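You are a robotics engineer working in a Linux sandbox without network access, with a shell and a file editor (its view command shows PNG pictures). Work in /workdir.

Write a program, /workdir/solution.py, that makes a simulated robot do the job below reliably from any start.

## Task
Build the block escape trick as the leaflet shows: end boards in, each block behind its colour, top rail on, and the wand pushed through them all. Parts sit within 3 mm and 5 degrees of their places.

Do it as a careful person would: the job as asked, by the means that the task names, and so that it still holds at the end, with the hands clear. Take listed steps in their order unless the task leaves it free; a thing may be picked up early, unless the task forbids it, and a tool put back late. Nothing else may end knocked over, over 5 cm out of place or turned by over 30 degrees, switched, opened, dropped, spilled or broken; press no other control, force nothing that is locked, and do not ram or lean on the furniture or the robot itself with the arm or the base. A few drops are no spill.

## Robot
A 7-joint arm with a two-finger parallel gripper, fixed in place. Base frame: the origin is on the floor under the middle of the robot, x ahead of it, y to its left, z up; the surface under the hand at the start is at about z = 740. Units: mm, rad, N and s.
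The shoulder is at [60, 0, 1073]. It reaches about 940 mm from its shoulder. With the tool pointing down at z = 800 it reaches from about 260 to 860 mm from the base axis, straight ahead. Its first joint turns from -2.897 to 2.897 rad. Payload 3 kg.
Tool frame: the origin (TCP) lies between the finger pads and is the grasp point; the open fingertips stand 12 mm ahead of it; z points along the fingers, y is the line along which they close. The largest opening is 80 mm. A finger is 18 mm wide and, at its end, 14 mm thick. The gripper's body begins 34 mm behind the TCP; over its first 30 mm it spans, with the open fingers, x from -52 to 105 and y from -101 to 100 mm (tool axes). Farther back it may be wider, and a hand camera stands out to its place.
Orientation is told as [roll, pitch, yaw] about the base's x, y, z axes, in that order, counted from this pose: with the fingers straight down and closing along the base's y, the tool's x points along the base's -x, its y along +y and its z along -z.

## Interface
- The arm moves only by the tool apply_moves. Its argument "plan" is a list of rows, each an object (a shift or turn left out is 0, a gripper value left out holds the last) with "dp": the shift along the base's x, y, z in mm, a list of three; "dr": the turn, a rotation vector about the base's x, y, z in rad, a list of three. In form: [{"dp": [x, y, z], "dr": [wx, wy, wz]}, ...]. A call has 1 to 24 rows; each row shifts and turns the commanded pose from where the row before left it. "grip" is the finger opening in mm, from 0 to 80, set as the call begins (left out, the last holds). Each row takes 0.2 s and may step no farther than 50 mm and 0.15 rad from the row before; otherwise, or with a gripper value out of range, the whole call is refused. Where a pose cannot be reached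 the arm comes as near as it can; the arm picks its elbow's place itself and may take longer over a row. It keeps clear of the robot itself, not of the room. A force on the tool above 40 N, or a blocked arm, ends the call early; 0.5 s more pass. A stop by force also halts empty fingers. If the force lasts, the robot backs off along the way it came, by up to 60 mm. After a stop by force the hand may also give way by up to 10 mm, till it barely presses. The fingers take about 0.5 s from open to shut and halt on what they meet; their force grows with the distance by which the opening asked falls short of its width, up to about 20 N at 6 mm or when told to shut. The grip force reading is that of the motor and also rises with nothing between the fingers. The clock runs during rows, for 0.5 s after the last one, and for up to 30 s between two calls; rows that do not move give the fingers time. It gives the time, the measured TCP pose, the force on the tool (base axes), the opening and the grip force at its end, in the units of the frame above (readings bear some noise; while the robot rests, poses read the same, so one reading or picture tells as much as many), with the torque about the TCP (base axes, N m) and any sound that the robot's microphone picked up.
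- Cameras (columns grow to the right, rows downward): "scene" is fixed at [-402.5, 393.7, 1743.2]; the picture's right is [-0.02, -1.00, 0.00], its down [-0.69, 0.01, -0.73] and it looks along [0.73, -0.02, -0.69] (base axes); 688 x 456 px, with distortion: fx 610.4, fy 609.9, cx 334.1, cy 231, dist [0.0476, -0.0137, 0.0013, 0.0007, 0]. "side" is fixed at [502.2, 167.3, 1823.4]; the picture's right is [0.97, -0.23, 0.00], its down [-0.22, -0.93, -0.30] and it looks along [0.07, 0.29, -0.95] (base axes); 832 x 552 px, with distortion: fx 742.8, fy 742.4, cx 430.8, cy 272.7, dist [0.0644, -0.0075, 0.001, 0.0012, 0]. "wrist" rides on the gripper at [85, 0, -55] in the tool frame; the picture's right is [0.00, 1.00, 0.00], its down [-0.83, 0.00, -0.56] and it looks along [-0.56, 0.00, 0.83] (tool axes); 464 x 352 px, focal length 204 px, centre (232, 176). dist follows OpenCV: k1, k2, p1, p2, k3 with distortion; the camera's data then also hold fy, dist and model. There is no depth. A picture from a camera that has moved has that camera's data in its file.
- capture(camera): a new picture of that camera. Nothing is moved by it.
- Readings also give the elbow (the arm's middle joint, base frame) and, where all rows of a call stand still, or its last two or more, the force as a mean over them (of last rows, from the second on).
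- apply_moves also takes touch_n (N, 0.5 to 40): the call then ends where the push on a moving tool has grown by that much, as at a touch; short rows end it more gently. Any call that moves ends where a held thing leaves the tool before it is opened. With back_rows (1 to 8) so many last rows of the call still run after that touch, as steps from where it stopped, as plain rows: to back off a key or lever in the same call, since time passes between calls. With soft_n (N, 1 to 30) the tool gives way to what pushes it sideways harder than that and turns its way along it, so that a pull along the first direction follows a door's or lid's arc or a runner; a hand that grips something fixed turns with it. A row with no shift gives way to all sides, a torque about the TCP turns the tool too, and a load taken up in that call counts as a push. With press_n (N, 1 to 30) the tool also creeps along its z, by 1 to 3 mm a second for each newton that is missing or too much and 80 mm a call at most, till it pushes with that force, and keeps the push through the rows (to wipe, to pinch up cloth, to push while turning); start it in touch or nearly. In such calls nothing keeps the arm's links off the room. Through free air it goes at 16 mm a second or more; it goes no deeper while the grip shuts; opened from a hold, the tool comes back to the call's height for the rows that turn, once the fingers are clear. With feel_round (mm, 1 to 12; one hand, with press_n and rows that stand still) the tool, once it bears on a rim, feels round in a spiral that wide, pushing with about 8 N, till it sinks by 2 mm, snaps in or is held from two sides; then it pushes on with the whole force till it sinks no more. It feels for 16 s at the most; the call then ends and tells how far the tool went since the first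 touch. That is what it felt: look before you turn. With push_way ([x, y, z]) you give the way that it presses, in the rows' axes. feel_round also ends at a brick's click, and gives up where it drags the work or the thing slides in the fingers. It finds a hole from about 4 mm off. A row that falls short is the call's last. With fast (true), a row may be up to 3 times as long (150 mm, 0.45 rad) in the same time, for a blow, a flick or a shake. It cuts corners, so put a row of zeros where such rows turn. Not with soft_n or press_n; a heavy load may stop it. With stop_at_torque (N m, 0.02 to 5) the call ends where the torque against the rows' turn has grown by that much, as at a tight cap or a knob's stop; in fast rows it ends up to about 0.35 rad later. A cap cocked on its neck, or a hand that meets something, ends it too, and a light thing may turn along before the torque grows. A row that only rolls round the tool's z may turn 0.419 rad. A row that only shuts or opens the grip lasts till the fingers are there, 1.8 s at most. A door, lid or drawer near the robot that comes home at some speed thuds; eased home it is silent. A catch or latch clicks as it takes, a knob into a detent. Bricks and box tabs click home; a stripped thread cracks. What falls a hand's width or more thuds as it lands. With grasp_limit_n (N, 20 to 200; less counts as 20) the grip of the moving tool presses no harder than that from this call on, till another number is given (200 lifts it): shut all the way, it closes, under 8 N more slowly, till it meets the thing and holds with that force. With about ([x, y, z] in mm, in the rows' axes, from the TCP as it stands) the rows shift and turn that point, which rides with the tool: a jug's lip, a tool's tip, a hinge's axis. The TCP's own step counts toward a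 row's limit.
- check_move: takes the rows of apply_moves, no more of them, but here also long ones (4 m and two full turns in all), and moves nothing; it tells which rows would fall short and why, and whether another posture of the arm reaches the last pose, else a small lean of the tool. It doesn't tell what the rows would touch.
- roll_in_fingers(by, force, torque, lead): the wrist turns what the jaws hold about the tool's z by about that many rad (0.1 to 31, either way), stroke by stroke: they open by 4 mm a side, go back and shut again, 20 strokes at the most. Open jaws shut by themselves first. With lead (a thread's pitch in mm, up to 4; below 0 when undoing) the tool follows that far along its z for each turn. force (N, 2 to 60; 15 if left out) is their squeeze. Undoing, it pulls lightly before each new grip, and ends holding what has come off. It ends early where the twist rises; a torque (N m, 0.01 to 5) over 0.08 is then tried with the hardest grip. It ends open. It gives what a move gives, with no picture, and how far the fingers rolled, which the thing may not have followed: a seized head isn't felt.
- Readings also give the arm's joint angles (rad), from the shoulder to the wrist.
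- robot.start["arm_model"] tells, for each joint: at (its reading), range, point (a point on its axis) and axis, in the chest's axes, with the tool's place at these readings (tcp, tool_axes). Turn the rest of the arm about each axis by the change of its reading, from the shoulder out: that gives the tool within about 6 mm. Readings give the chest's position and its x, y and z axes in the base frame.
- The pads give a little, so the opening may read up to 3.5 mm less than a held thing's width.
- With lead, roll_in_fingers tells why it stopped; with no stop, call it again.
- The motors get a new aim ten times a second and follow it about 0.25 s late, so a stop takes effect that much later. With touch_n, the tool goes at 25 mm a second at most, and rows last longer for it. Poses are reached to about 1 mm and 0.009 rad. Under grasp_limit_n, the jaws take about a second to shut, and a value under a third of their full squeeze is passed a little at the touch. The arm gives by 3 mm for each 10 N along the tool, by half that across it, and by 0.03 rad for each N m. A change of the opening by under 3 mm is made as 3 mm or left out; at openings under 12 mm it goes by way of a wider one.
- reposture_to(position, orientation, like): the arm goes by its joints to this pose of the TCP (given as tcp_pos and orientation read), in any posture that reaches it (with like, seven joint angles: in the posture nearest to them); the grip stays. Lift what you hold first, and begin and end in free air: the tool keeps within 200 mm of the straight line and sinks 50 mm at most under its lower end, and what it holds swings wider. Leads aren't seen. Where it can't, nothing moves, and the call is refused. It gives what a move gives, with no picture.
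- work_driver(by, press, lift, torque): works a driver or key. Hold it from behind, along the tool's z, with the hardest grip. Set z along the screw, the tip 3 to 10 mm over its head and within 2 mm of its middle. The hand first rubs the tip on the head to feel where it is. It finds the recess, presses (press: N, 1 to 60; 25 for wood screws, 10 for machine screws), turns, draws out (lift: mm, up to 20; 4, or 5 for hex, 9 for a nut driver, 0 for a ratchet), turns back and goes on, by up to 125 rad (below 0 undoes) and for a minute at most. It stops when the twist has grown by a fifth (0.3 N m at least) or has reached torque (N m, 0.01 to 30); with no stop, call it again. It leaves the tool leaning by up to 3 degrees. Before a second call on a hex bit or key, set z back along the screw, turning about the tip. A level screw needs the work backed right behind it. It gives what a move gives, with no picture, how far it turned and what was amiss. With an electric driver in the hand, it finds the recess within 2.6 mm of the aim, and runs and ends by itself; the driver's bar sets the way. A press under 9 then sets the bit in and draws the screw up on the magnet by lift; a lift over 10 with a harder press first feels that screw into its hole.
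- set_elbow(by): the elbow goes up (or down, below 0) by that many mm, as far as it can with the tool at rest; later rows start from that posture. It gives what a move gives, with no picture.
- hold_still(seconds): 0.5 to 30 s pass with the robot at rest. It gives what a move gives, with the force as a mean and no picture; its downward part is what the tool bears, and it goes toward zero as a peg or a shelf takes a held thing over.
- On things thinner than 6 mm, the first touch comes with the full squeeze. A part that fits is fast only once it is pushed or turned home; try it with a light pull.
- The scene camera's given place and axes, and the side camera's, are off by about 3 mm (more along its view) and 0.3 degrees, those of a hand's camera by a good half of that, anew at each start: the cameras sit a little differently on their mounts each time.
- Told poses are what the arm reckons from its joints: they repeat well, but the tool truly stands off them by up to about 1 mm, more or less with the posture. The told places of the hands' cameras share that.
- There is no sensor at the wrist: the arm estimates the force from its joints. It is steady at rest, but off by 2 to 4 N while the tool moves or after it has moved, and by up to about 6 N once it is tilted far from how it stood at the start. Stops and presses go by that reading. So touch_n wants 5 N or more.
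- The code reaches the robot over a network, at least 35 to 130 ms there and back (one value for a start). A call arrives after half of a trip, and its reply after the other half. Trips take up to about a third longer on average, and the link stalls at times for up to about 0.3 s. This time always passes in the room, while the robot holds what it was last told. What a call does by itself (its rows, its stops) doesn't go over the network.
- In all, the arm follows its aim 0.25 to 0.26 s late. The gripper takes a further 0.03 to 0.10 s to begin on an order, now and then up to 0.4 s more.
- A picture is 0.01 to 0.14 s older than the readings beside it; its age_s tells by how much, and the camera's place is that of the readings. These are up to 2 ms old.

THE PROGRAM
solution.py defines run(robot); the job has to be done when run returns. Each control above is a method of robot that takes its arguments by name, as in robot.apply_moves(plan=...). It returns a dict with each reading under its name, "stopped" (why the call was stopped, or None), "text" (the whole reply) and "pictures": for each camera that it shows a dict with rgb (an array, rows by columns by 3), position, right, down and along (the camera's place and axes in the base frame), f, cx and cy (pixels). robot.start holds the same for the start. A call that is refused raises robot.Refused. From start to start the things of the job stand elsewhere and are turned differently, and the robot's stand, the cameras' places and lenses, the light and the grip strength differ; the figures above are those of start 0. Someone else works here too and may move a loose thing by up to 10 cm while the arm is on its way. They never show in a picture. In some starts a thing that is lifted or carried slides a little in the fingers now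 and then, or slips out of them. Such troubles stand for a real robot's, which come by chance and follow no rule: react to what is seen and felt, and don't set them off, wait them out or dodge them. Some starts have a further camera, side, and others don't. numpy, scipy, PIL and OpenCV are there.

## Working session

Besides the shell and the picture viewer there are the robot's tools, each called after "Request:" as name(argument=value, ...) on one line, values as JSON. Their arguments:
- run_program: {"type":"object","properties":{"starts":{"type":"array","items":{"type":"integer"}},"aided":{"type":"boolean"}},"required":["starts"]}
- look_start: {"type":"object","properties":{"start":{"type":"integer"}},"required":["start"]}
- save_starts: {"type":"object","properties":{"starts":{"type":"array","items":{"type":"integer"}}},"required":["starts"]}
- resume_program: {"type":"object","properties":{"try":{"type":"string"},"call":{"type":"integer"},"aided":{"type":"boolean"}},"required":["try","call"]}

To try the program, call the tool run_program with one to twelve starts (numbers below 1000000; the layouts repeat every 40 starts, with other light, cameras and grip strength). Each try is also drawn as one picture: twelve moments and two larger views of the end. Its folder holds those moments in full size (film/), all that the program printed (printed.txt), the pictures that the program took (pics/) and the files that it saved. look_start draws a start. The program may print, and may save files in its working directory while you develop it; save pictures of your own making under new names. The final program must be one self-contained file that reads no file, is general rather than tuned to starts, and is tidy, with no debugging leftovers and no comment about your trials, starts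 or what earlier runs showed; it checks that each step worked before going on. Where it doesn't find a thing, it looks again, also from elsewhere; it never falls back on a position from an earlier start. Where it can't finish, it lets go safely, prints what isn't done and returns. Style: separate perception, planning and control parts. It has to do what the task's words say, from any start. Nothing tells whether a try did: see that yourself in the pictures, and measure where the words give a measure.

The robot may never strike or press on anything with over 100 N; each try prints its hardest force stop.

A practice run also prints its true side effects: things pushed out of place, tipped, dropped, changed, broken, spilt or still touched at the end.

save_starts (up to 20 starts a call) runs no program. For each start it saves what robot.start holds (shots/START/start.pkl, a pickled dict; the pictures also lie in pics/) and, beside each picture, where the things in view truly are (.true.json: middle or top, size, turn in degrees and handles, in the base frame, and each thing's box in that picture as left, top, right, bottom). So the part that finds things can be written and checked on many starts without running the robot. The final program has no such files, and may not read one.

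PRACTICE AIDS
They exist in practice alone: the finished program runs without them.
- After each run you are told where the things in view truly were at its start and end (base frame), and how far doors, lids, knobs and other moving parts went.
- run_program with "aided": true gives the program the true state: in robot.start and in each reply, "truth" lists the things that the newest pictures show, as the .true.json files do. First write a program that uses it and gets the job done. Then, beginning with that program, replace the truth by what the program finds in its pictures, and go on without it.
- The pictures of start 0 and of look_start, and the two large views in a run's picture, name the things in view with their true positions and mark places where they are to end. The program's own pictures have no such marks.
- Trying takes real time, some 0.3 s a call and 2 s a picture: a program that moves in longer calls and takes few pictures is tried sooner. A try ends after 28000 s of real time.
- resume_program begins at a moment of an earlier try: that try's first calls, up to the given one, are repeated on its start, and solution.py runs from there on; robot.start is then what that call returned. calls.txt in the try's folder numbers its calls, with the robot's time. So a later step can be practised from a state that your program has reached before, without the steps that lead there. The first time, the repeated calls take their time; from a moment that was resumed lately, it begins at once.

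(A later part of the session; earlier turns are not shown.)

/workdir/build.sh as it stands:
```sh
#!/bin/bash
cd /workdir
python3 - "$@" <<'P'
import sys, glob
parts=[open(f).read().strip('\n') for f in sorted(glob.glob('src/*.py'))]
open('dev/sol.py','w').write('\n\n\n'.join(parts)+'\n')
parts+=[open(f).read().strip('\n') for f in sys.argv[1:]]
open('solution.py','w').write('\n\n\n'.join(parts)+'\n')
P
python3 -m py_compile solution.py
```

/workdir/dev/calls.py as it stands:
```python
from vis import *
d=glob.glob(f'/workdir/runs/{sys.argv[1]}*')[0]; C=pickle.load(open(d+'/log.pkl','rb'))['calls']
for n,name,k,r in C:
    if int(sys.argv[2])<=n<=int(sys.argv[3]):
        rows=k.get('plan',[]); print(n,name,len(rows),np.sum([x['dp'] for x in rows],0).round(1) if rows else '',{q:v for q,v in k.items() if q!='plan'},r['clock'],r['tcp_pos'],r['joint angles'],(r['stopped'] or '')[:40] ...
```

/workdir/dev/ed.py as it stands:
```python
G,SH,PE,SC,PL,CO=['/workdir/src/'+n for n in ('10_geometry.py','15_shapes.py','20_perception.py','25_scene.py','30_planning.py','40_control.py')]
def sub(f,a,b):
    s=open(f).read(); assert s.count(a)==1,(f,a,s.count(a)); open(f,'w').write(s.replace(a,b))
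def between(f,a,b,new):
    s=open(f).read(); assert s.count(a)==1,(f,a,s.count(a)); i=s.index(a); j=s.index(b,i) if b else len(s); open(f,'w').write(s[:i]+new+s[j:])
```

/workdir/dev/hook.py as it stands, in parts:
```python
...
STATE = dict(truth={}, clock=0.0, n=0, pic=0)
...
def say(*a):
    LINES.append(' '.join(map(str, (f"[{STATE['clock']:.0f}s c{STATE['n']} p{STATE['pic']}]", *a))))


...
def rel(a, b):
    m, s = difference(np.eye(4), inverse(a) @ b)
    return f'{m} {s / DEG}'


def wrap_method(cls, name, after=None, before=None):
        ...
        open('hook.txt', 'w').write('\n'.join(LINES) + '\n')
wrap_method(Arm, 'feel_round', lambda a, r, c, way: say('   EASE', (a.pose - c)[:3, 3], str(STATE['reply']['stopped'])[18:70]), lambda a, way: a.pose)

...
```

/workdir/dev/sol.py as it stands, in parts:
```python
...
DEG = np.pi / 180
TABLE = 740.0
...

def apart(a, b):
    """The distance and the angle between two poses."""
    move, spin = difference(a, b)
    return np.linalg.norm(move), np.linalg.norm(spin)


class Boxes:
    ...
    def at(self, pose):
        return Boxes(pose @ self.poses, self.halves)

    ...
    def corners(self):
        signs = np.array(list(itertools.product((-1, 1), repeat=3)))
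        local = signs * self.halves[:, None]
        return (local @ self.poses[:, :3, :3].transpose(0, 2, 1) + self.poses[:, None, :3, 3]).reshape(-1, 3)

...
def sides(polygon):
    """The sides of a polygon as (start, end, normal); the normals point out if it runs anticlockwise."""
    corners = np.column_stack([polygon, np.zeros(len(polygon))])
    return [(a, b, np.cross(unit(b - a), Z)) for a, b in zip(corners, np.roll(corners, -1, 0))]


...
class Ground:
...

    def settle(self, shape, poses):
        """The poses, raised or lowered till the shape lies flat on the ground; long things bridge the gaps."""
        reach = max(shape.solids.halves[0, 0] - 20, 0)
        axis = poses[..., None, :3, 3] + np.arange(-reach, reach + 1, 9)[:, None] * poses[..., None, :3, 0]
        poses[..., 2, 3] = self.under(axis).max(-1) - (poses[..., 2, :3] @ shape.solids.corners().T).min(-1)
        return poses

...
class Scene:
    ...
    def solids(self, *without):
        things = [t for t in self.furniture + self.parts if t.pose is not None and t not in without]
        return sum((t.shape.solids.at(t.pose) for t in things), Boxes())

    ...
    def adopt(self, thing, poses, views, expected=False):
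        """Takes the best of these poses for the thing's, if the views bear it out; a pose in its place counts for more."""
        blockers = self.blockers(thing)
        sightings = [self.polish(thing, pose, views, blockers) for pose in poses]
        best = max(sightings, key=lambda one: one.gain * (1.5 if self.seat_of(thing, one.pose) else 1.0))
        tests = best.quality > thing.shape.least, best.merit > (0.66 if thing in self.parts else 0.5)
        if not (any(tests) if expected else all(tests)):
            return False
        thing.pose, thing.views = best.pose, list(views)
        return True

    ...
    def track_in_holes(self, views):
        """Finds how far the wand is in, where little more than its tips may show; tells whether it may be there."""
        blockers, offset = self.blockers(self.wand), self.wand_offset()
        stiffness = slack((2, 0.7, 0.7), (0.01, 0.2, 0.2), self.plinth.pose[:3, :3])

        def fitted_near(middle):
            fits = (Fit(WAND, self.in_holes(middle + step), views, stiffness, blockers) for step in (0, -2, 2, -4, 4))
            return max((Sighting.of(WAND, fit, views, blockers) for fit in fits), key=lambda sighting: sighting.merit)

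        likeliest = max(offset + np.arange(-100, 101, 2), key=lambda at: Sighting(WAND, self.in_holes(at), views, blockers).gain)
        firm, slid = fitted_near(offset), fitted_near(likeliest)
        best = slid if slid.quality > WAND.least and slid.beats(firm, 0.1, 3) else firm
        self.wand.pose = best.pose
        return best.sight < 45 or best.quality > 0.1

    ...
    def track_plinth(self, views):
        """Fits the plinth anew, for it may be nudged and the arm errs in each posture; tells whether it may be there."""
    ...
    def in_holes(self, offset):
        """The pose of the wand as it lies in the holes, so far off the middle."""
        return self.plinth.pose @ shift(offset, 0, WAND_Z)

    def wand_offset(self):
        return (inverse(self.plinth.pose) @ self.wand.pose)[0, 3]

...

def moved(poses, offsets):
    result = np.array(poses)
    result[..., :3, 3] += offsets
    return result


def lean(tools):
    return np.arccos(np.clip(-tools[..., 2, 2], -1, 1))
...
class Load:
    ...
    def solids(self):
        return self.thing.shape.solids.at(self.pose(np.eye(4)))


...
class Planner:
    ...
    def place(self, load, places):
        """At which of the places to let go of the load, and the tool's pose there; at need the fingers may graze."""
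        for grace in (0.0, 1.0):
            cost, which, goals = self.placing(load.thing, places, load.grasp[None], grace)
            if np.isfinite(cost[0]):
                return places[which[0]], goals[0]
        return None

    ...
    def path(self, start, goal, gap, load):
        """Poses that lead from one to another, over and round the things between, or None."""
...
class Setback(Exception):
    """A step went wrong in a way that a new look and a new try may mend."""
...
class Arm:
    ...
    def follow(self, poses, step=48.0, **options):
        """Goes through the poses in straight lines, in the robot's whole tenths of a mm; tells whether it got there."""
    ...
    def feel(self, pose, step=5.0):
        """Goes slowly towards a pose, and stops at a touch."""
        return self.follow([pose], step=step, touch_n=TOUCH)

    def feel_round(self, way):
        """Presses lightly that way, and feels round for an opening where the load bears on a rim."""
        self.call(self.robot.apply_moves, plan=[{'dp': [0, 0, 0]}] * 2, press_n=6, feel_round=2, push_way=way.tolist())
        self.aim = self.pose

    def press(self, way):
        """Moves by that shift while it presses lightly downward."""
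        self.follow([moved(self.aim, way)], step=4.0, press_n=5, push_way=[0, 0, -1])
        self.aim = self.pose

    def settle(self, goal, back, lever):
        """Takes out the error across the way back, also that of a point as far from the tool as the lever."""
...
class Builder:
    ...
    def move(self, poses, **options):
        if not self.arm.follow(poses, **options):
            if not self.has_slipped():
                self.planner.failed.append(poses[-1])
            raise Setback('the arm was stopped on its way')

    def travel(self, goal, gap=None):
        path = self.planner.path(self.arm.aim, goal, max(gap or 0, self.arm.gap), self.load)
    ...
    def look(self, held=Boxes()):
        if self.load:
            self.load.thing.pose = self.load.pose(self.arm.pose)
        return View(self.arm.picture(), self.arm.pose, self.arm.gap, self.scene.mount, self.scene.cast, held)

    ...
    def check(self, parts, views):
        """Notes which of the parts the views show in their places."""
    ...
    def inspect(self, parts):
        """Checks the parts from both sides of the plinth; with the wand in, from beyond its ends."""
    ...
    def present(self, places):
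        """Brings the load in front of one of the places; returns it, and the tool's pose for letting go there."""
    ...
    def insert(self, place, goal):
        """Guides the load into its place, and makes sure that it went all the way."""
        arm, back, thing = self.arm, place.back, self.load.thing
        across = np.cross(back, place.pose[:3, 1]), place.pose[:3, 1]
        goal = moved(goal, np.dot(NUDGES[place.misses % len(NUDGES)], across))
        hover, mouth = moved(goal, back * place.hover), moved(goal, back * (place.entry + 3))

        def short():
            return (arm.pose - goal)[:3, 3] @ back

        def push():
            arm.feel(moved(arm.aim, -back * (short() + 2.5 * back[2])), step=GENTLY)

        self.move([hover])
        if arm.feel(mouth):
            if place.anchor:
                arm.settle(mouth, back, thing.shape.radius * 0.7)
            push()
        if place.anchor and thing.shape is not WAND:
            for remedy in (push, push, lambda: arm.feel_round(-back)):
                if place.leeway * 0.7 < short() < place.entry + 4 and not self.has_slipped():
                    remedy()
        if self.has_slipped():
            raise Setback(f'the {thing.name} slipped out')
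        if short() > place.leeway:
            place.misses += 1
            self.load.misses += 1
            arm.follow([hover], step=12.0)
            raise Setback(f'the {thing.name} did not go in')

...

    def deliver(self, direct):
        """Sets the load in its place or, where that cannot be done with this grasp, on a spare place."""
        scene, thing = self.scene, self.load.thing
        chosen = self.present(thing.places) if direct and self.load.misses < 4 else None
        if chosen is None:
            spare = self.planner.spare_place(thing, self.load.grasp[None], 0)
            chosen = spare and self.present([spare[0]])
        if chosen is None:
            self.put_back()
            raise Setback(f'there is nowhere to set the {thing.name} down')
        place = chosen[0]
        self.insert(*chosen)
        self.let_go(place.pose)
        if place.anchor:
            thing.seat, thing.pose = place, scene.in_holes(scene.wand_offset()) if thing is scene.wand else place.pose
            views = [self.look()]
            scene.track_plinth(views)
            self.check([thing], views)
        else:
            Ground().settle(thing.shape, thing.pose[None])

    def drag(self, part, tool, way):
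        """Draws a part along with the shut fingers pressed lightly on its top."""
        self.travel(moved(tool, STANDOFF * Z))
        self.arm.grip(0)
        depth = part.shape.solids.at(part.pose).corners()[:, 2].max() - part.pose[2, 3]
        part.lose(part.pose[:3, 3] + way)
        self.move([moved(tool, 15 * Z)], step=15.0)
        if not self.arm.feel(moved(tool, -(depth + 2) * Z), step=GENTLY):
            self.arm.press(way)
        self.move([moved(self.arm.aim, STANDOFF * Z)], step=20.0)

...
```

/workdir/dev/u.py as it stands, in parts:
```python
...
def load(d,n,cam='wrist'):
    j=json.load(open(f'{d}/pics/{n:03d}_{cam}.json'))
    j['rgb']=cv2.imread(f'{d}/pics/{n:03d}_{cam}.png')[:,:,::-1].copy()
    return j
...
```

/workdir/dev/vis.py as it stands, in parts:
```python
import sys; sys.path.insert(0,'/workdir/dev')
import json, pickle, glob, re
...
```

```bash
cd /workdir && grep -v "SOUND\|SETBACK in move\|plinth False" runs/018_start94/hook.txt | cut -c1-230 | sed -n 84,175p
```

```text
[254s c154 p38]   plinth True [0.3 0.5 0.3] [-0. -0. -0.] q0.54 err [ 0.8 -0.3 -0.2] 0.5
[260s c158 p38] INSERT r564 tw193 p-1 ro-0 mouth [-0.5  0.7 -0.2] [ 0.2 -0.4 -0.1] -> [-0.1  0.5  0.1] [-0.1 -0.1 -0.1] n1 end [ 0.1 -0.5 -0.1] [-0.1 -0.1  0.1] None [-1.5, 0.0, 6.0]
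[264s c161 p39]   plinth True [-0.1 -0.2 -0. ] [0. 0. 0.] q0.52 err [ 0.7 -0.5 -0.2] 0.6
[264s c161 p39]   track orange block True [-0.  -0.3 -0.3] [ 0.  -0.  -0.6] q35/0.44 err [ 0.5 -0.6 -0.5] -1.0 SEAT [-0.  -0.3 -0.3] [ 0.  -0.  -0.6]
[268s c163 p40]   track purple block True [ 0.1 -0.  -0. ] [-0.   0.1 -0.1] q68/0.49 err [ 0.6 -0.5  0.1] -0.7 
[273s c166 p40] SEIZE purple block w32 gap46 at [-0.  0.  6.] r563 tw61 p-0 ro-0 read 31.6 off [0.7 0.  0.2] [ 0.  -0.4  0. ]
[279s c170 p41]   held purple block True [0.2 0.2 0. ] [-0.   0.6 -0. ] q60/0.52 err [ 0.4 -0.5 -0.5] -0.2
[279s c170 p41]   plinth True [-0.1  0.6 -0.1] [ 0.  0. -0.] q0.60 err [ 0.6  0.1 -0.3] 0.5
[285s c174 p41]      touch [-0.1 -0.7 -6.4] [ 0.2 -0.6 -0.4] [-1.1, 0.2, 1.6]
[286s c175 p41]      touch [-0.  -0.  -5.9] [-0. -0. -0.] [-0.6, 0.0, 0.4]
[288s c176 p41]      touch [ 0.2 -0.1 -5.4] [-0. -0. -0.] [0.2, 0.8, 0.3]
[305s c177 p41]    EASE [-2.6  1.  -2.6] 
[305s c177 p41] INSERT r528 tw14 p-1 ro0 mouth [-0.1 -0.9 -0. ] [ 0.1 -0.4 -0.3] -> [-0.  -0.1 -0.4] [ 0.1 -0.4 -0.4] n1 end [-3.   1.   0.3] [ 0.3 -0.  -0.7] None [-0.2, -1.0, 5.1]
[308s c180 p42]   plinth True [-2.   0.7 -0.2] [ 0. -0. -0.] q0.57 err [ 1.6  0.6 -0.5] 0.5
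[308s c180 p42]   track purple block True [4.5 0.5 0.3] [-0.  -0.  90.1] q32/0.39 err [ 5.9  1.2 -0.2] -89.5 SEAT [4.5 0.5 0.3] [  0.   -0.  -89.9]
[310s c182 p43]   track purple block True [-0.3  0.9  0.8] [-0.  -0.  -1.3] q30/0.36 err [5.  0.8 0.7] 89.2 
[315s c185 p43] SEIZE purple block w32 gap46 at [0. 0. 6.] r529 tw14 p0 ro0 read 31.6 off [0.8 0.  1.6] [0.  0.2 0. ]
[320s c189 p44]   held purple block True [ 0.1  4.3 -0.7] [-0.5  0.7 89.9] q61/0.52 err [ 0.8 -0.6  0.1] 0.3
[324s c191 p45]   held purple block True [ 0.4  0.5 -0.4] [-0.  -0.7 -0. ] q60/0.53 err [ 0.4 -0.2 -0.7] 0.2
[329s c194 p45] INSERT r563 tw94 p0 ro0 spare end [-0.6  0.9 -0.4] [0.2 0.  1.1] None [-2.3, -0.1, 5.2]
[333s c198 p46]   track purple block True [-0.1  0.3 -0.5] [-0.  0. -0.] q71/0.51 err [ 0.6 -0.2 -0.4] 0.3 
[338s c201 p46] SEIZE purple block w32 gap46 at [-0.  0.  6.] r561 tw97 p0 ro0 read 31.5 off [0.6 0.  2. ] [0.  0.4 0. ]
[344s c205 p47]   held purple block True [-0.3 -0.1  0.6] [0.1 0.3 0.1] q62/0.53 err [ 0.   0.3 -0.6] -0.7
[344s c205 p47]   plinth True [-0.3 -0.2  0.2] [0. 0. 0.] q0.58 err [ 1.2  0.4 -0.2] 0.5
[351s c210 p47]      touch [ 1.1 -0.2 -4.3] [-0.1  0.  -1.4] [-0.4, -1.6, 1.3]
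[352s c211 p47]      touch [ 0.2  0.  -5.8] [ 0. -0. -0.] [-0.8, -0.1, 1.5]
[353s c212 p47]      touch [ 0.1 -0.2 -2.5] [ 0. -0. -0.] [0.0, -1.3, 0.8]
[353s c212 p47] INSERT r526 tw14 p0 ro-0 mouth [0.9 0.2 2.1] [ 0.   0.4 -1.3] -> [-0.   0.2  1.9] [-0.1 -0.1 -0.5] n2 end [-0.2 -0.4 -0. ] [ 0.1 -0.1  0.4] touch [0.0, -1.3, 0.8]
[356s c215 p48]   plinth True [-0.2  0.1 -0.2] [ 0. -0. -0.] q0.57 err [ 1.   0.5 -0.4] 0.5
[356s c215 p48]   track purple block True [-0.5 -0.2  0. ] [-0.  -0.  -0.1] q24/0.30 err [ 0.5 -0.  -0.4] -0.6 SEAT [-0.5 -0.2  0. ] [-0.  -0.  -0.1]
[356s c215 p48] INSPECT
[366s c220 p50]   plinth True [-0.1 -0.4  0. ] [ 0. -0.  0.] q0.35 err [ 1.   0.1 -0.4] 0.5
[366s c220 p50]   track yellow block True [ 0.8  0.3 -0.1] [-0.1  0.  -1.4] q79/0.40 err [ 0.6  0.2 -0.7] -0.4 SEAT [ 0.6  0.8 -0.3] [-0.2 -0.  -0.9]
[366s c220 p50]   track red block True [ 0.8  0.5 -0.2] [-0.  -0.   0.3] q98/0.49 err [ 0.5  0.2 -0.5] -0.5 SEAT [ 0.3  0.3 -0.1] [-0.  -0.1 -0. ]
[366s c220 p50]   track green block True [ 0.5 -0.3  0.1] [-0.  0. -0.] q91/0.39 err [ 0.7 -1.  -0.6] -0.4 SEAT [ 0.3 -0.5 -0.2] [-0.  -0.   0.2]
[366s c220 p50]   track blue block True [0.9 0.3 0. ] [-0.1 -0.   1.4] q110/0.44 err [ 1.1  0.5 -0.6] 0.8 SEAT [ 0.6  0.7 -0.4] [-0.1 -0.   0.3]
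[366s c220 p50]   track orange block True [0.5 0.3 0. ] [-0.   0.   0.6] q105/0.47 err [ 0.2  0.2 -0.6] -0.5 SEAT [ 0.5 -0.1 -0.2] [-0.  0.  0.]
[366s c220 p50]   track purple block True [ 0.1  0.3 -0.1] [-0.   0.  -0.3] q85/0.44 err [ 0.6 -0.1 -0.5] -1.0 SEAT [-0.3  0.1 -0.1] [-0.   0.  -0.5]
[366s c220 p50]   track end board True [ 0.8  0.4 -0. ] [-0.  -0.1  0. ] q42/0.28 err [ 0.5  0.7 -0. ] 0.5 SEAT [0.6 0.3 0.2] [-0. -0.  1.]
[366s c220 p50]   track end board True [ 0.2 -0.5  0.8] [-0.   0.   0.2] q34/0.21 err [ 1.2 -0.3 -0.1] -0.4 SEAT [ 0.2 -0.2  0.4] [-0.   0.   0.1]
[371s c222 p51]   track top rail True [-0.5  6.4 -1. ] [-0.   0.2  0.1] q102/0.64 err [ 0.4 -0.  -0.9] 0.1 
[376s c225 p51] SEIZE top rail w38 gap52 at [30.   0.   6.5] r771 tw-62 p-0 ro-0 read 37.5 off [0.2 0.  0.2] [0.  0.2 0. ]
[382s c229 p52]   held top rail True [-1.1  0.3  0. ] [-0.4 -0.  -0.3] q43/0.60 err [ 1.2 -0.5 -0.5] 0.2
[382s c229 p52]   plinth True [ 0.   0.3 -0.1] [ 0. -0. -0.] q-0.03 err [ 1.   0.4 -0.4] 0.5
[390s c234 p52]      touch [-0.7  0.6 -2.5] [-0.2 -0.1 -0. ] [-0.2, 1.7, 0.7]
[390s c234 p52] INSERT r478 tw16 p0 ro-0 mouth [-0.3  0.5 -0.3] [-0.1 -0.1  0.4] -> [ 0.3  0.  -0. ] [-0.1  0.  -0.2] n2 end [0.4 0.1 0.1] [ 0.1 -0.1  0.2] touch [-0.2, 1.7, 0.7]
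[393s c237 p53]   plinth True [ 0.1  0.2 -0.2] [0. 0. 0.] q0.46 err [ 1.1  0.6 -0.7] 0.5
[393s c237 p53]   track top rail True [ 0.1  0.2 -0.3] [ 0.  -0.1  0.2] q91/0.59 err [ 1.1  0.7 -1.2] -0.3 SEAT [ 0.1  0.2 -0.3] [ 0.  -0.1  0.2]
[398s c239 p54]   track wand True [0.  0.1 0.1] [-0.   0.2 -0.2] q69/0.43 err [ 0.9  0.1 -0.4] -0.0 
[403s c242 p54] SEIZE wand w12 gap26 at [-5.  -0.7  3.9] r747 tw-59 p1 ro-10 read 10.4 off [-0.4  0.   0.3] [ 0.   0.5 -0. ]
[411s c245 p54]    STOP None ["out of reach, approached as far as the arm can: row 20 (row 20: the arm would meet the robot's body; short by 34.0 mm and 0.0 rad)"] [275.7, -110.8, 816.0] [1.0, -0.1, 1.0] 10.4 [0.654, -0.78, -1.768
[414s c247 p54]    STOP None ['out of reach, approached as far as the arm can: row 1'] [276.2, -110.9, 835.3] [1.5, -2.8, 0.4] 10.4 [0.274, -0.223, -1.018, 2.971, 0.246, 0.693, -1.009]
[415s c249 p55]   held wand True [-0.   0.3  0.1] [0.  0.  0.1] q38/0.52 err [-0.4 -0.2 -0.4] 0.5 tilt46
[415s c249 p55]   plinth True [ 0. -0.  0.] [ 0.  0. -0.] q0.00 err [ 1.1  0.6 -0.7] 0.5
[426s c253 p55] INSERT r340 tw23 p0 ro30 mouth [ 0.3  0.3 -0. ] [ 0.1 -0.1  0. ] -> [ 0.3  0.3 -0. ] [ 0.1 -0.1  0. ] n0 end [0.  0.6 0.3] [ 0.   0.1 -0. ] None [-0.9, -0.9, -0.7]
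[429s c256 p56]   plinth True [0.1 0.2 0.3] [-0. -0. -0.] q0.28 err [ 1.2  0.7 -0.4] 0.5
[429s c256 p56]   track wand True [10.1 -0.9 -0.6] [ 0.  -0.   2.2] q48/0.59 err [10.1 -0.7  2.9] 2.7 tilt45 OFFSET -172.9
[432s c258 p57]   plinth True [ 0.2 -0.2  0.3] [-0.  0. -0.] q0.21 err [ 1.4  0.6 -0.1] 0.4
[432s c258 p57]   track wand True [-10.9   1.   -1. ] [-0.  -0.2 -0.9] q63/0.44 err [-0.6 -1.3  2.2] 1.7 tilt45 OFFSET -183.9
[434s c260 p58]   plinth True [0.3 0.  0.1] [-0. -0.  0.] q0.33 err [1.7 0.7 0. ] 0.5
[434s c260 p58]   track wand True [ 0.9 -0.  -0.8] [-0.  -0.1 -0.8] q67/0.59 err [ 0.6 -1.2  1.5] 0.9 tilt45 OFFSET -182.9
[439s c263 p58] SEIZE wand w12 gap26 at [-30.   -0.7   3.9] r308 tw25 p-0 ro10 read 10.6 off [ 0.5  0.  -0.6] [-0.   0.1 -0. ]
[443s c265 p58]      touch [13.6  0.   0.3] [-0.3 -0.1 -0. ] [-1.3, -0.7, 0.3]
[446s c267 p58] PUSHED to -159.4 felt [13.6  0.   0.3] [-0.3 -0.1 -0. ] [-1.3, -0.7, 0.3] gap 10.6
[447s c269 p59]   plinth True [-0.1 -0.2  0.1] [ 0. -0.  0.] q0.42 err [0.6 0.4 0.1] 0.5
[447s c269 p59]   track wand True [ 0.5  0.3 -0.4] [-0.  -0.1 -0.1] q53/0.40 err [ 1.4 -0.4  0.5] 0.4 tilt45 OFFSET -158.9
[452s c272 p59] SEIZE wand w12 gap26 at [-60.   -1.3   7.4] r303 tw26 p-0 ro10 read 10.4 off [ 0.2 -0.  -0.5] [-0.  0. -0.]
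[463s c277 p59] PUSHED to -95.8 felt [ 0.6  0.  -1.5] [ 0.3 -0.  -0.1] [-1.1, -0.9, 4.0] gap 10.4
[465s c279 p60]   plinth True [-0.1 -0.1 -0.2] [0. 0. 0.] q0.40 err [ 0.6  0.3 -0.1] 0.5
[465s c279 p60]   track wand True [-0.3  0.3 -0.2] [ 0. -0. -0.] q42/0.44 err [ 0.9  0.5 -0.4] 0.5 tilt45 OFFSET -96.1
[470s c282 p60] SEIZE wand w12 gap26 at [-139.    -0.7    3.9] r287 tw27 p-0 ro10 read 10.5 off [ 0.9 -0.  -0.5] [-0.   0.1 -0. ]
[481s c287 p60] PUSHED to -18.6 felt [ 0.2  0.2 -0.2] [ 0.4  0.1 -0.1] [-1.4, -1.0, 0.1] gap 10.5
[483s c289 p61]   plinth True [-0.3  0.2 -0. ] [ 0. -0. -0.] q0.49 err [ 0.3  0.5 -0.1] 0.5
[483s c289 p61]   track wand True [-0.1 -0.1  0.1] [0. 0. 0.] q27/0.49 err [ 0.7 -0.4 -0.1] 0.5 tilt45 OFFSET -18.6
[488s c292 p61] SEIZE wand w12 gap26 at [-146.    -0.7    7.5] r352 tw22 p0 ro5 read 10.6 off [ 0.2 -0.  -0.4] [-0.   0.2 -0. ]
[494s c296 p61] PUSHED to 0.7 felt [-0.5 -0.1 -0.4] [ 0.3  0.3 -0.1] [-1.0, -0.9, 0.7] gap 10.6
[494s c296 p61] INSPECT
[506s c301 p63]   plinth True [-0.6 -0.3 -0.6] [-0.  0.  0.] q0.46 err [-0.3  0.1 -0.7] 0.5
[506s c301 p63]   track top rail True [ 0.  -0.   0.4] [-0.2  0.1  0.1] q124/0.48 err [ 0.7  0.3 -0.9] -0.2 SEAT [0.1 0.2 0.1] [-0.2 -0.   0.3]
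[506s c301 p63]   track wand True [ 1.2  0.2 -0.1] [ 0.  -0.  -0.1] q43/0.60 err [ 0.5 -0.5 -0.7] -0.6 tilt45 OFFSET 1.9
[512s c303 p64]   plinth True [0.5 0.2 0.1] [ 0. -0.  0.] q0.51 err [ 0.1  0.4 -0.6] 0.5
[512s c303 p64]   track wand True [6.7 0.1 0.2] [0.  0.  0.2] q0/0.00 err [ 7.6  0.5 -0.4] -0.4 tilt45 OFFSET 8.6
[521s c308 p64] SETBACK in seize : the wand could not be gripped felt [ 0.3  0.6 -0.7] [ 0.3  0.  -0.2] [-0.7, -1.4, 0.9] gap 25.6
[522s c309 p64]    STOP None ['out of reach, approached as far as the arm can: row 1'] [728.3, -64.6, 853.4] [-0.6, -1.4, 1.5] 26.0 [2.7, -0.784, -2.697, 1.525, -0.389, 1.093, 0.028]
[524s c311 p65]   plinth True [ 0.4 -0.2  0.2] [ 0. -0. -0.] q0.50 err [ 0.5  0.2 -0.4] 0.5
[524s c311 p65]   track wand True [-0.8 -0.4 -0.2] [ 0.   0.  -0.1] q-0/-0.01 err [17.3  1.9 -0.5] -0.5 tilt45 OFFSET 7.8
[532s c316 p65] SETBACK in seize : the wand could not be gripped felt [-0.3 -1.   0.3] [-0.1  0.2 -0. ] [-1.7, -0.5, 3.4] gap 26.0
[534s c317 p65]    STOP None ['out of reach, approached as far as the arm can: row 1'] [715.7, -67.9, 857.4] [0.3, -0.7, 1.0] 26.0 [2.775, -0.627, -2.85, 1.773, -0.239, 0.777, -0.052]
[541s c320 p66]   plinth True [-0.5  0.1 -0. ] [-0.  0.  0.] q0.30 err [ 0.   0.2 -0.5] 0.5
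[541s c320 p66]   track wand True [-15.8   0.1   0.2] [ 0. -0.  0.] q15/0.53 err [ 1.   0.5 -0.3] -0.5 tilt45 OFFSET -8.0
[548s c323 p67]   plinth True [0.1 0.  0.4] [ 0. -0. -0.] q0.31 err [ 0.1  0.3 -0.1] 0.5
[548s c323 p67]   track wand True [-1.8 -0.4  0. ] [0.  0.1 0.1] q24/0.52 err [-0.6 -0.   0.1] -0.4 tilt45 OFFSET -9.8
```

```bash
cd /workdir && python3 - <<'E'
import pickle,glob,numpy as np
np.set_printoptions(precision=2,suppress=True)
for d in sorted(glob.glob('runs/01[4-8]_*')):
    try: C=pickle.load(open(d+'/log.pkl','rb'))['calls']
    except Exception as e: continue
    J=np.array([r['joint angles'] for n,name,k,r in C]); N=[c[0] for c in C]
    bad=np.nonzero(np.abs(J[:,2])>1.2)[0]
    print(d,len(C),'max|j3| %.2f'%np.abs(J[:,2]).max(),'first',N[bad[0]] if len(bad) else '', 'n',len(bad),'reach',sum('out of reach' in r['text'] and name=='apply_moves' for n,name,k,r in C))
E
cd dev; python3 calls.py 018_start94 1 16 | cut -c1-200
```

```text
runs/014_start14 259 max|j3| 1.33 first 52 n 1 reach 0
runs/014_start22 231 max|j3| 0.90 first  n 0 reach 0
runs/014_start23 198 max|j3| 1.17 first  n 0 reach 0
runs/014_start45 180 max|j3| 1.29 first 17 n 1 reach 0
runs/015_start106 216 max|j3| 1.47 first 268 n 2 reach 0
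runs/015_start108 155 max|j3| 1.22 first 52 n 1 reach 0
runs/015_start115 191 max|j3| 0.78 first  n 0 reach 0
runs/015_start117 232 max|j3| 2.83 first 14 n 14 reach 0
runs/015_start80 241 max|j3| 1.14 first  n 0 reach 0
runs/015_start81 87 max|j3| 1.30 first 24 n 1 reach 0
runs/015_start89 216 max|j3| 0.84 first  n 0 reach 0
runs/015_start91 204 max|j3| 1.11 first  n 0 reach 0
runs/017_start108 230 max|j3| 2.51 first 47 n 85 reach 0
runs/017_start81 179 max|j3| 1.18 first  n 0 reach 0
runs/017_start82 191 max|j3| 1.41 first 17 n 3 reach 0
runs/017_start83 175 max|j3| 0.85 first  n 0 reach 0
runs/017_start84 171 max|j3| 0.96 first  n 0 reach 0
runs/017_start86 179 max|j3| 0.80 first  n 0 reach 0
runs/017_start87 173 max|j3| 1.24 first 17 n 1 reach 0
runs/017_start89 67 max|j3| 1.58 first 94 n 1 reach 0
runs/018_start85 170 max|j3| 1.11 first  n 0 reach 0
runs/018_start88 168 max|j3| 1.19 first  n 0 reach 0
runs/018_start89 209 max|j3| 0.81 first  n 0 reach 0
runs/018_start90 333 max|j3| 0.93 first  n 0 reach 0
runs/018_start92 174 max|j3| 0.75 first  n 0 reach 0
runs/018_start93 150 max|j3| 1.50 first 10 n 16 reach 0
runs/018_start94 266 max|j3| 2.85 first 52 n 149 reach 1
runs/018_start95 153 max|j3| 0.79 first  n 0 reach 0
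1 apply_moves 1 [ 0.   0.  16.5] {} 0.8 [459.1, 10.5, 1075.1] [0.019, -0.457, 0.007, 2.525, 0.003, 1.072, 0.023]  
2 apply_moves 13 [ 102.  -340.8    1.7] {} 4.2 [561.2, -330.5, 1076.5] [-0.176, 0.216, -0.262, 1.827, -0.56, 1.26, -1.192]  
4 apply_moves 10 [ 88.7 290.8   0. ] {} 6.9 [649.3, -39.1, 1076.3] [0.113, 0.199, -0.009, 1.836, -0.606, 1.311, -1.122]  
6 apply_moves 10 [-53.  299.4   0. ] {} 9.7 [597.0, 259.8, 1076.4] [0.405, 0.241, 0.241, 1.777, -0.641, 1.379, -1.066]  
8 apply_moves 10 [-174.5  235.4    0. ] {} 12.4 [422.4, 495.7, 1076.4] [0.712, 0.332, 0.463, 1.676, -0.707, 1.459, -1.018]  
10 apply_moves 24 [ 145.5 -576.6 -158.1] {} 28.8 [567.7, -81.5, 919.0] [-0.066, 0.201, -0.093, 2.203, 0.023, 0.913, -3.154]  
11 apply_moves 3 [  0.    0.  -63.3] {} 30.0 [568.0, -81.5, 854.7] [-0.079, 0.33, -0.08, 2.218, 0.038, 0.77, -3.164]  
13 apply_moves 16 [-4.9 -3.6  0. ] {} 34.0 [562.8, -84.9, 855.0] [0.031, 0.278, -0.213, 2.344, 0.436, 0.572, -1.96]  
15 apply_moves 16 [-3.5  4.9  0. ] {} 38.0 [559.4, -79.8, 855.0] [0.424, 0.276, -0.517, 2.477, 0.447, 0.278, -0.328]  
```

```bash
cd /workdir && cat dev/ed.py && cat > /tmp/e1.py <<'E'
import sys; sys.path.insert(0,'/workdir/dev')
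from ed import *
between(CO,'    def feel_round(self, way):','    def settle(self','''    def press(self, poses, **options):
        """Goes through the poses while it presses lightly downward."""
        self.follow(poses, step=4.0, press_n=5, push_way=[0, 0, -1], **options)
        self.aim = self.pose

    def rebase(self):
        """In free air the tool stands at its aim; if not, a press has shifted the aim that the robot keeps."""
        distance, angle = apart(self.aim, self.pose)
        if distance > 1.8 or angle > 1.2 * DEG:
            self.aim = self.pose

''')
sub(CO,'''            raise Setback('the arm was stopped on its way')
''','''            raise Setback('the arm was stopped on its way')
        self.arm.rebase()
''')
sub(CO,'''        self.move([hover])
        if arm.feel(mouth):''','''        def press():
            arm.press([arm.aim] * 6)

        def feel_round():
            arm.press([arm.aim] * 2, feel_round=2)

        self.move([hover])
        if arm.feel(mouth):''')
sub(CO,"for remedy in (push, push, lambda: arm.feel_round(-back)):","for remedy in (push, press, feel_round):")
sub(CO,"            self.arm.press(way)\n","            self.arm.press([moved(self.arm.aim, way)])\n")
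sub(CO,'''            thing.seat, thing.pose = place, scene.in_holes(scene.wand_offset()) if thing is scene.wand else place.pose
            views = [self.look()]
            scene.track_plinth(views)
            self.check([thing], views)
''','''            self.confirm(thing, place)
''')
sub(CO,'''    def deliver(self, direct):''','''    def confirm(self, part, place):
        """Looks whether a part that was felt to go in is in its place: from where the hand is, then from the sides."""
        scene, views = self.scene, [self.look()]
        offset = scene.wand_offset() if part is scene.wand else 0

        def presume():
            part.seat, part.pose, part.views = place, scene.in_holes(offset) if part is scene.wand else place.pose, []

        presume()
        scene.track_plinth(views)
        self.check([part], views)
        if part.seat is None:
            presume()
            self.inspect([part])

    def deliver(self, direct):''')
sub(CO,"        scene, thing = self.scene, self.load.thing\n        chosen = self.present(thing.places)","        thing = self.load.thing\n        chosen = self.present(thing.places)")
sub(SC,'''        self.wand.pose = best.pose
        return best.sight < 45''','''        if best.quality > 0.15:
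            self.wand.pose = best.pose
        return best.sight < 45''')
sub(SC,'''        thing.pose, thing.views = best.pose, list(views)
''','''        sunk = TABLE - thing.shape.solids.at(best.pose).corners()[:, 2].min() if thing in self.parts else 0
        thing.pose, thing.views = moved(best.pose, max(sunk, 0) * Z), list(views)
''')
sub(PL,'''def moved(poses, offsets):
    result = np.array(poses)
    result[..., :3, 3] += offsets
    return result


''','')
sub(G,'''def apart(a, b):''','''def moved(poses, offsets):
    result = np.array(poses)
    result[..., :3, 3] += offsets
    return result


def apart(a, b):''')
sub('/workdir/dev/hook.py','''wrap_method(Arm, 'feel_round', lambda a, r, c, way: say('   EASE', (a.pose - c)[:3, 3], str(STATE['reply']['stopped'])[18:70]), lambda a, way: a.pose)''',
'''wrap_method(Arm, 'press', lambda a, r, c, poses, **k: say('   EASE', k, (a.pose - c)[:3, 3], str(STATE['reply']['stopped'])[18:70]), lambda a, poses, **k: a.pose)
wrap_method(Arm, 'rebase', lambda a, r, c: c is not a.aim and say('   REBASE', rel(c, a.aim)), lambda a: a.aim)''')
E
python3 /tmp/e1.py && ./build.sh dev/hook.py && python3 -c "import solution" && cat dev/summ.py
```

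```text
G,SH,PE,SC,PL,CO=['/workdir/src/'+n for n in ('10_geometry.py','15_shapes.py','20_perception.py','25_scene.py','30_planning.py','40_control.py')]
def sub(f,a,b):
    s=open(f).read(); assert s.count(a)==1,(f,a,s.count(a)); open(f,'w').write(s.replace(a,b))
def between(f,a,b,new):
    s=open(f).read(); assert s.count(a)==1,(f,a,s.count(a)); i=s.index(a); j=s.index(b,i) if b else len(s); open(f,'w').write(s[:i]+new+s[j:])
import sys,glob,re
for d in sorted(glob.glob(f'/workdir/runs/{sys.argv[1]}*')):
    try: L=open(d+'/hook.txt').read().split('\n')
    except Exception: print(d,'no log'); continue
    print('==',d.split('/')[-1],L[-2], open(d+'/printed.txt').read().strip()[-200:])
    for i,l in enumerate(L):
        if re.search(r'SETBACK|STOP|CRASH|False|spare|SOUND|Error|VERDICT|EASE|HUNT',l): print('  ',re.sub(r' +',' ',l)[:int(sys.argv[2]) if len(sys.argv)>2 else 170])
```

Request:
run_program(starts=[95,90,94,96,97,98,99,100], aided=true)

```text
start 95: the program ran to its end; ended at 512 s after 272 calls; force stops 0; side effects: none; picture: runs/019_start95/film.png
truly, at the start (base frame, mm): weighted plinth middle [477.0, 423.0, 755.0], turned 157.0 degrees; green block middle [327.0, 691.0, 762.0], turned -44.0 degrees; red block middle [339.0, 600.0, 762.0], turned -33.0 degrees; yellow block middle [276.0, 733.0, 762.0], turned -123.0 degrees; purple block middle [236.0, 683.0, 762.0], turned -39.0 degrees; orange block middle [364.0, 652.0, 762.0], turned 106.0 degrees; blue block middle [287.0, 641.0, 762.0], turned 51.0 degrees; end board middle [338.0, 769.0, 774.0], turned -39.0 degrees; end board middle [401.0, 719.0, 774.0], turned -39.0 degrees; top rail middle [799.0, 390.0, 762.0], turned -47.0 degrees; black wand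 middle [763.0, 355.0, 762.0], turned -47.0 degrees; block tray middle [329.0, 693.0, 746.0], turned -39.0 degrees
truly, at the end (base frame, mm): weighted plinth middle [582.0, 379.0, 755.0], turned 156.0 degrees; green block middle [664.0, 343.0, 781.0], turned -24.0 degrees; red block middle [631.0, 357.0, 781.0], turned -24.0 degrees; yellow block middle [598.0, 372.0, 781.0], turned 156.0 degrees; purple block middle [565.0, 387.0, 781.0], turned -24.0 degrees; orange block middle [532.0, 401.0, 781.0], turned 156.0 degrees; blue block middle [499.0, 416.0, 781.0], turned -24.0 degrees; end board middle [689.0, 331.0, 786.0], turned 156.0 degrees; end board middle [475.0, 427.0, 786.0], turned -24.0 degrees; top rail middle [581.0, 379.0, 807.0], turned -24.0 degrees; black wand middle [581.0, 379.0, 780.0], turned 156.0 degrees; wand tray middle [795.0, 381.0, 751.0], turned -49.0 degrees; block escape leaflet middle [682.0, 725.0, 873.0], turned -45.0 degrees

start 90: the program ran to its end; ended at 373 s after 216 calls; force stops 0; side effects: none; picture: runs/019_start90/film.png
truly, at the start (base frame, mm): weighted plinth middle [490.0, 527.0, 755.0], turned -160.0 degrees; green block middle [329.0, 698.0, 762.0], turned -52.0 degrees; red block middle [327.0, 606.0, 762.0], turned -41.0 degrees; yellow block middle [283.0, 746.0, 762.0], turned -131.0 degrees; purple block middle [237.0, 703.0, 762.0], turned -47.0 degrees; orange block middle [374.0, 650.0, 762.0], turned 43.0 degrees; blue block middle [282.0, 654.0, 762.0], turned 43.0 degrees; end board middle [350.0, 773.0, 774.0], turned -47.0 degrees; end board middle [405.0, 715.0, 774.0], turned -47.0 degrees; top rail middle [787.0, 397.0, 762.0], turned -47.0 degrees;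 black wand middle [751.0, 363.0, 762.0], turned -47.0 degrees
truly, at the end (base frame, mm): weighted plinth middle [490.0, 527.0, 755.0], turned -160.0 degrees; green block middle [575.0, 558.0, 781.0], turned -160.0 degrees; red block middle [541.0, 546.0, 781.0], turned 20.0 degrees; yellow block middle [507.0, 534.0, 781.0], turned -160.0 degrees; purple block middle [474.0, 522.0, 781.0], turned -160.0 degrees; orange block middle [439.0, 509.0, 781.0], turned 20.0 degrees; blue block middle [406.0, 497.0, 781.0], turned 20.0 degrees; end board middle [380.0, 488.0, 786.0], turned -160.0 degrees; end board middle [601.0, 567.0, 786.0], turned 20.0 degrees; top rail middle [491.0, 528.0, 807.0], turned 20.0 degrees; black wand middle [489.0, 527.0, 780.0], turned 20.0 degrees; block tray middle [330.0, 700.0, 746.0], turned -47.0 degrees; block escape leaflet middle [693.0, 715.0, 873.0], turned -45.0 degrees; wand tray middle [771.0, 382.0, 751.0], turned -47.0 degrees

start 94: the program ran to its end; ended at 424 s after 248 calls; force stops 0; side effects: none; picture: runs/019_start94/film.png
truly, at the start (base frame, mm): weighted plinth middle [564.0, -81.0, 755.0], turned 5.0 degrees; green block middle [628.0, 173.0, 762.0], turned -99.0 degrees; red block middle [560.0, 111.0, 762.0], turned -88.0 degrees; yellow block middle [632.0, 239.0, 762.0], turned -178.0 degrees; purple block middle [568.0, 243.0, 762.0], turned -94.0 degrees; orange block middle [624.0, 107.0, 762.0], turned -4.0 degrees; blue block middle [564.0, 177.0, 762.0], turned -4.0 degrees; end board middle [697.0, 209.0, 774.0], turned -94.0 degrees; end board middle [692.0, 129.0, 774.0], turned -94.0 degrees; top rail middle [742.0, -390.0, 762.0], turned -90.0 degrees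; black wand middle [692.0, -390.0, 762.0], turned -90.0 degrees; block tray middle [630.0, 173.0, 746.0], turned -94.0 degrees
truly, at the end (base frame, mm): weighted plinth middle [564.0, -81.0, 755.0], turned 5.0 degrees; green block middle [475.0, -89.0, 781.0], turned -175.0 degrees; red block middle [511.0, -86.0, 781.0], turned -175.0 degrees; yellow block middle [547.0, -83.0, 781.0], turned -175.0 degrees; purple block middle [582.0, -79.0, 781.0], turned -175.0 degrees; orange block middle [618.0, -76.0, 781.0], turned 5.0 degrees; blue block middle [654.0, -73.0, 781.0], turned 5.0 degrees; end board middle [682.0, -70.0, 786.0], turned -175.0 degrees; end board middle [448.0, -92.0, 786.0], turned -175.0 degrees; top rail middle [565.0, -81.0, 807.0], turned 5.0 degrees; black wand middle [564.0, -81.0, 780.0], turned 5.0 degrees; block escape leaflet middle [897.0, -96.0, 873.0], turned -90.0 degrees; block tray middle [630.0, 173.0, 746.0], turned -93.0 degrees; wand tray middle [720.0, -390.0, 751.0], turned -90.0 degrees

start 96: the program ran to its end; ended at 399 s after 227 calls; force stops 0; side effects: none; picture: runs/019_start96/film.png
truly, at the start (base frame, mm): weighted plinth middle [565.0, 107.0, 755.0], turned 156.0 degrees; green block middle [609.0, 348.0, 762.0], turned -93.0 degrees; red block middle [562.0, 266.0, 762.0], turned -64.0 degrees; yellow block middle [606.0, 414.0, 762.0], turned -172.0 degrees; purple block middle [542.0, 411.0, 762.0], turned -88.0 degrees; orange block middle [611.0, 282.0, 762.0], turned 2.0 degrees; blue block middle [545.0, 345.0, 762.0], turned 2.0 degrees; end board middle [674.0, 390.0, 774.0], turned -88.0 degrees; end board middle [677.0, 311.0, 774.0], turned -88.0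 degrees; top rail middle [739.0, -208.0, 762.0], turned -91.0 degrees; black wand middle [689.0, -207.0, 762.0], turned -91.0 degrees
truly, at the end (base frame, mm): weighted plinth middle [566.0, 107.0, 755.0], turned 156.0 degrees; green block middle [648.0, 71.0, 781.0], turned 156.0 degrees; red block middle [615.0, 86.0, 781.0], turned -24.0 degrees; yellow block middle [583.0, 100.0, 781.0], turned 156.0 degrees; purple block middle [550.0, 114.0, 781.0], turned 156.0 degrees; orange block middle [517.0, 129.0, 781.0], turned -24.0 degrees; blue block middle [484.0, 144.0, 781.0], turned -24.0 degrees; end board middle [459.0, 155.0, 786.0], turned -24.0 degrees; end board middle [673.0, 60.0, 786.0], turned -24.0 degrees; top rail middle [566.0, 107.0, 807.0], turned -24.0 degrees; black wand middle [567.0, 107.0, 780.0], turned -24.0 degrees; block escape leaflet middle [895.0, 130.0, 873.0], turned -90.0 degrees; wand tray middle [717.0, -208.0, 751.0], turned -91.0 degrees; block tray middle [611.0, 348.0, 746.0], turned -88.0 degrees

start 97: the program ran to its end; ended at 387 s after 217 calls; force stops 0; side effects: none; picture: runs/019_start97/film.png
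truly, at the start (base frame, mm): weighted plinth middle [608.0, 73.0, 755.0], turned -9.0 degrees; green block middle [630.0, 358.0, 762.0], turned -109.0 degrees; red block middle [552.0, 309.0, 762.0], turned -98.0 degrees; yellow block middle [646.0, 422.0, 762.0], turned 172.0 degrees; purple block middle [584.0, 437.0, 762.0], turned -104.0 degrees; orange block middle [615.0, 294.0, 762.0], turned -14.0 degrees; blue block middle [568.0, 353.0, 762.0], turned 81.0 degrees; end board middle [705.0, 381.0, 774.0], turned -104.0 degrees; end board middle [686.0, 303.0, 774.0], turned -104.0 degrees; top rail middle [787.0, -262.0, 762.0], turned -88.0 degrees; black wand middle [737.0, -263.0, 762.0], turned -88.0 degrees
truly, at the end (base frame, mm): weighted plinth middle [608.0, 73.0, 755.0], turned -9.0 degrees; green block middle [519.0, 88.0, 781.0], turned 171.0 degrees; red block middle [554.0, 82.0, 781.0], turned 171.0 degrees; yellow block middle [590.0, 76.0, 781.0], turned 171.0 degrees; purple block middle [626.0, 70.0, 781.0], turned 171.0 degrees; orange block middle [661.0, 65.0, 781.0], turned -9.0 degrees; blue block middle [697.0, 59.0, 781.0], turned -9.0 degrees; end board middle [492.0, 92.0, 786.0], turned 171.0 degrees; end board middle [724.0, 54.0, 786.0], turned 170.0 degrees; top rail middle [608.0, 73.0, 807.0], turned -9.0 degrees; black wand middle [607.0, 74.0, 780.0], turned -9.0 degrees; block escape leaflet middle [883.0, 175.0, 873.0], turned -91.0 degrees; block tray middle [632.0, 357.0, 746.0], turned -104.0 degrees; wand tray middle [765.0, -262.0, 751.0], turned -88.0 degrees

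start 98: the program ran to its end; ended at 378 s after 218 calls; force stops 0; side effects: none; picture: runs/019_start98/film.png
truly, at the start (base frame, mm): weighted plinth middle [526.0, 4.0, 755.0], turned -101.0 degrees; green block middle [619.0, 350.0, 762.0], turned -88.0 degrees; red block middle [560.0, 291.0, 762.0], turned 52.0 degrees; yellow block middle [610.0, 427.0, 762.0], turned -88.0 degrees; purple block middle [547.0, 408.0, 762.0], turned -83.0 degrees; orange block middle [627.0, 284.0, 762.0], turned 7.0 degrees; blue block middle [555.0, 342.0, 762.0], turned 7.0 degrees; end board middle [680.0, 398.0, 774.0], turned -83.0 degrees; end board middle [690.0, 319.0, 774.0], turned -83.0 degrees; top rail middle [742.0, -190.0, 762.0], turned -90.0 degrees; black wand middle [692.0, -190.0, 762.0], turned -90.0 degrees
truly, at the end (base frame, mm): weighted plinth middle [526.0, 4.0, 755.0], turned -101.0 degrees; green block middle [542.0, 92.0, 781.0], turned -101.0 degrees; red block middle [536.0, 57.0, 781.0], turned 80.0 degrees; yellow block middle [529.0, 22.0, 781.0], turned -101.0 degrees; purple block middle [522.0, -14.0, 781.0], turned -101.0 degrees; orange block middle [516.0, -49.0, 781.0], turned -101.0 degrees; blue block middle [509.0, -84.0, 781.0], turned -101.0 degrees; end board middle [547.0, 119.0, 786.0], turned -100.0 degrees; end board middle [504.0, -111.0, 786.0], turned -101.0 degrees; top rail middle [526.0, 4.0, 807.0], turned -101.0 degrees; black wand middle [525.0, 3.0, 780.0], turned -100.0 degrees; wand tray middle [720.0, -190.0, 751.0], turned -90.0 degrees

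start 99: the program ran to its end; ended at 348 s after 201 calls; force stops 0; side effects: none; picture: runs/019_start99/film.png
truly, at the start (base frame, mm): weighted plinth middle [376.0, 480.0, 755.0], turned 19.0 degrees; green block middle [265.0, 712.0, 762.0], turned -53.0 degrees; red block middle [261.0, 620.0, 762.0], turned -42.0 degrees; yellow block middle [221.0, 761.0, 762.0], turned -132.0 degrees; purple block middle [173.0, 718.0, 762.0], turned -48.0 degrees; orange block middle [303.0, 675.0, 762.0], turned 122.0 degrees; blue block middle [217.0, 669.0, 762.0], turned 42.0 degrees; end board middle [288.0, 786.0, 774.0], turned -48.0 degrees; end board middle [342.0, 726.0, 774.0], turned -48.0 degrees; top rail middle [729.0, 385.0, 762.0], turned -48.0 degrees; black wand middle [691.0, 351.0, 762.0], turned -48.0 degrees; block tray middle [266.0, 713.0, 746.0], turned -48.0 degrees
truly, at the end (base frame, mm): weighted plinth middle [376.0, 480.0, 755.0], turned 19.0 degrees; green block middle [292.0, 451.0, 781.0], turned 19.0 degrees; red block middle [326.0, 463.0, 781.0], turned 19.0 degrees; yellow block middle [359.0, 475.0, 781.0], turned -161.0 degrees; purple block middle [394.0, 486.0, 781.0], turned -161.0 degrees; orange block middle [427.0, 498.0, 781.0], turned 19.0 degrees; blue block middle [461.0, 510.0, 781.0], turned 20.0 degrees; end board middle [487.0, 520.0, 786.0], turned 19.0 degrees; end board middle [266.0, 442.0, 786.0], turned 19.0 degrees; top rail middle [376.0, 481.0, 807.0], turned 19.0 degrees; black wand middle [375.0, 480.0, 780.0], turned 19.0 degrees; block tray middle [266.0, 713.0, 746.0], turned -48.0 degrees

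start 100: the program ran to its end; ended at 349 s after 207 calls; force stops 0; side effects: none; picture: runs/019_start100/film.png
truly, at the start (base frame, mm): weighted plinth middle [440.0, 465.0, 755.0], turned 15.0 degrees; green block middle [301.0, 698.0, 762.0], turned -50.0 degrees; red block middle [302.0, 607.0, 762.0], turned -39.0 degrees; yellow block middle [255.0, 745.0, 762.0], turned -129.0 degrees; purple block middle [209.0, 700.0, 762.0], turned -45.0 degrees; orange block middle [348.0, 652.0, 762.0], turned 45.0 degrees; blue block middle [256.0, 653.0, 762.0], turned 45.0 degrees; end board middle [321.0, 774.0, 774.0], turned -45.0 degrees; end board middle [377.0, 717.0, 774.0], turned -45.0 degrees; top rail middle [800.0, 390.0, 762.0], turned -45.0 degrees; black wand middle [765.0, 355.0, 762.0], turned -45.0 degrees
truly, at the end (base frame, mm): weighted plinth middle [440.0, 465.0, 755.0], turned 15.0 degrees; green block middle [353.0, 442.0, 781.0], turned 15.0 degrees; red block middle [388.0, 452.0, 781.0], turned 15.0 degrees; yellow block middle [423.0, 461.0, 781.0], turned -165.0 degrees; purple block middle [457.0, 471.0, 781.0], turned 15.0 degrees; orange block middle [492.0, 480.0, 781.0], turned 15.0 degrees; blue block middle [526.0, 489.0, 781.0], turned 15.0 degrees; end board middle [327.0, 435.0, 786.0], turned 15.0 degrees; end board middle [553.0, 497.0, 786.0], turned -165.0 degrees; top rail middle [439.0, 466.0, 807.0], turned 15.0 degrees; black wand middle [439.0, 466.0, 780.0], turned 15.0 degrees; block escape leaflet middle [731.0, 672.0, 873.0], turned -45.0 degrees; wand tray middle [785.0, 375.0, 751.0], turned -45.0 degrees; block tray middle [303.0, 700.0, 746.0], turned -45.0 degrees
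```

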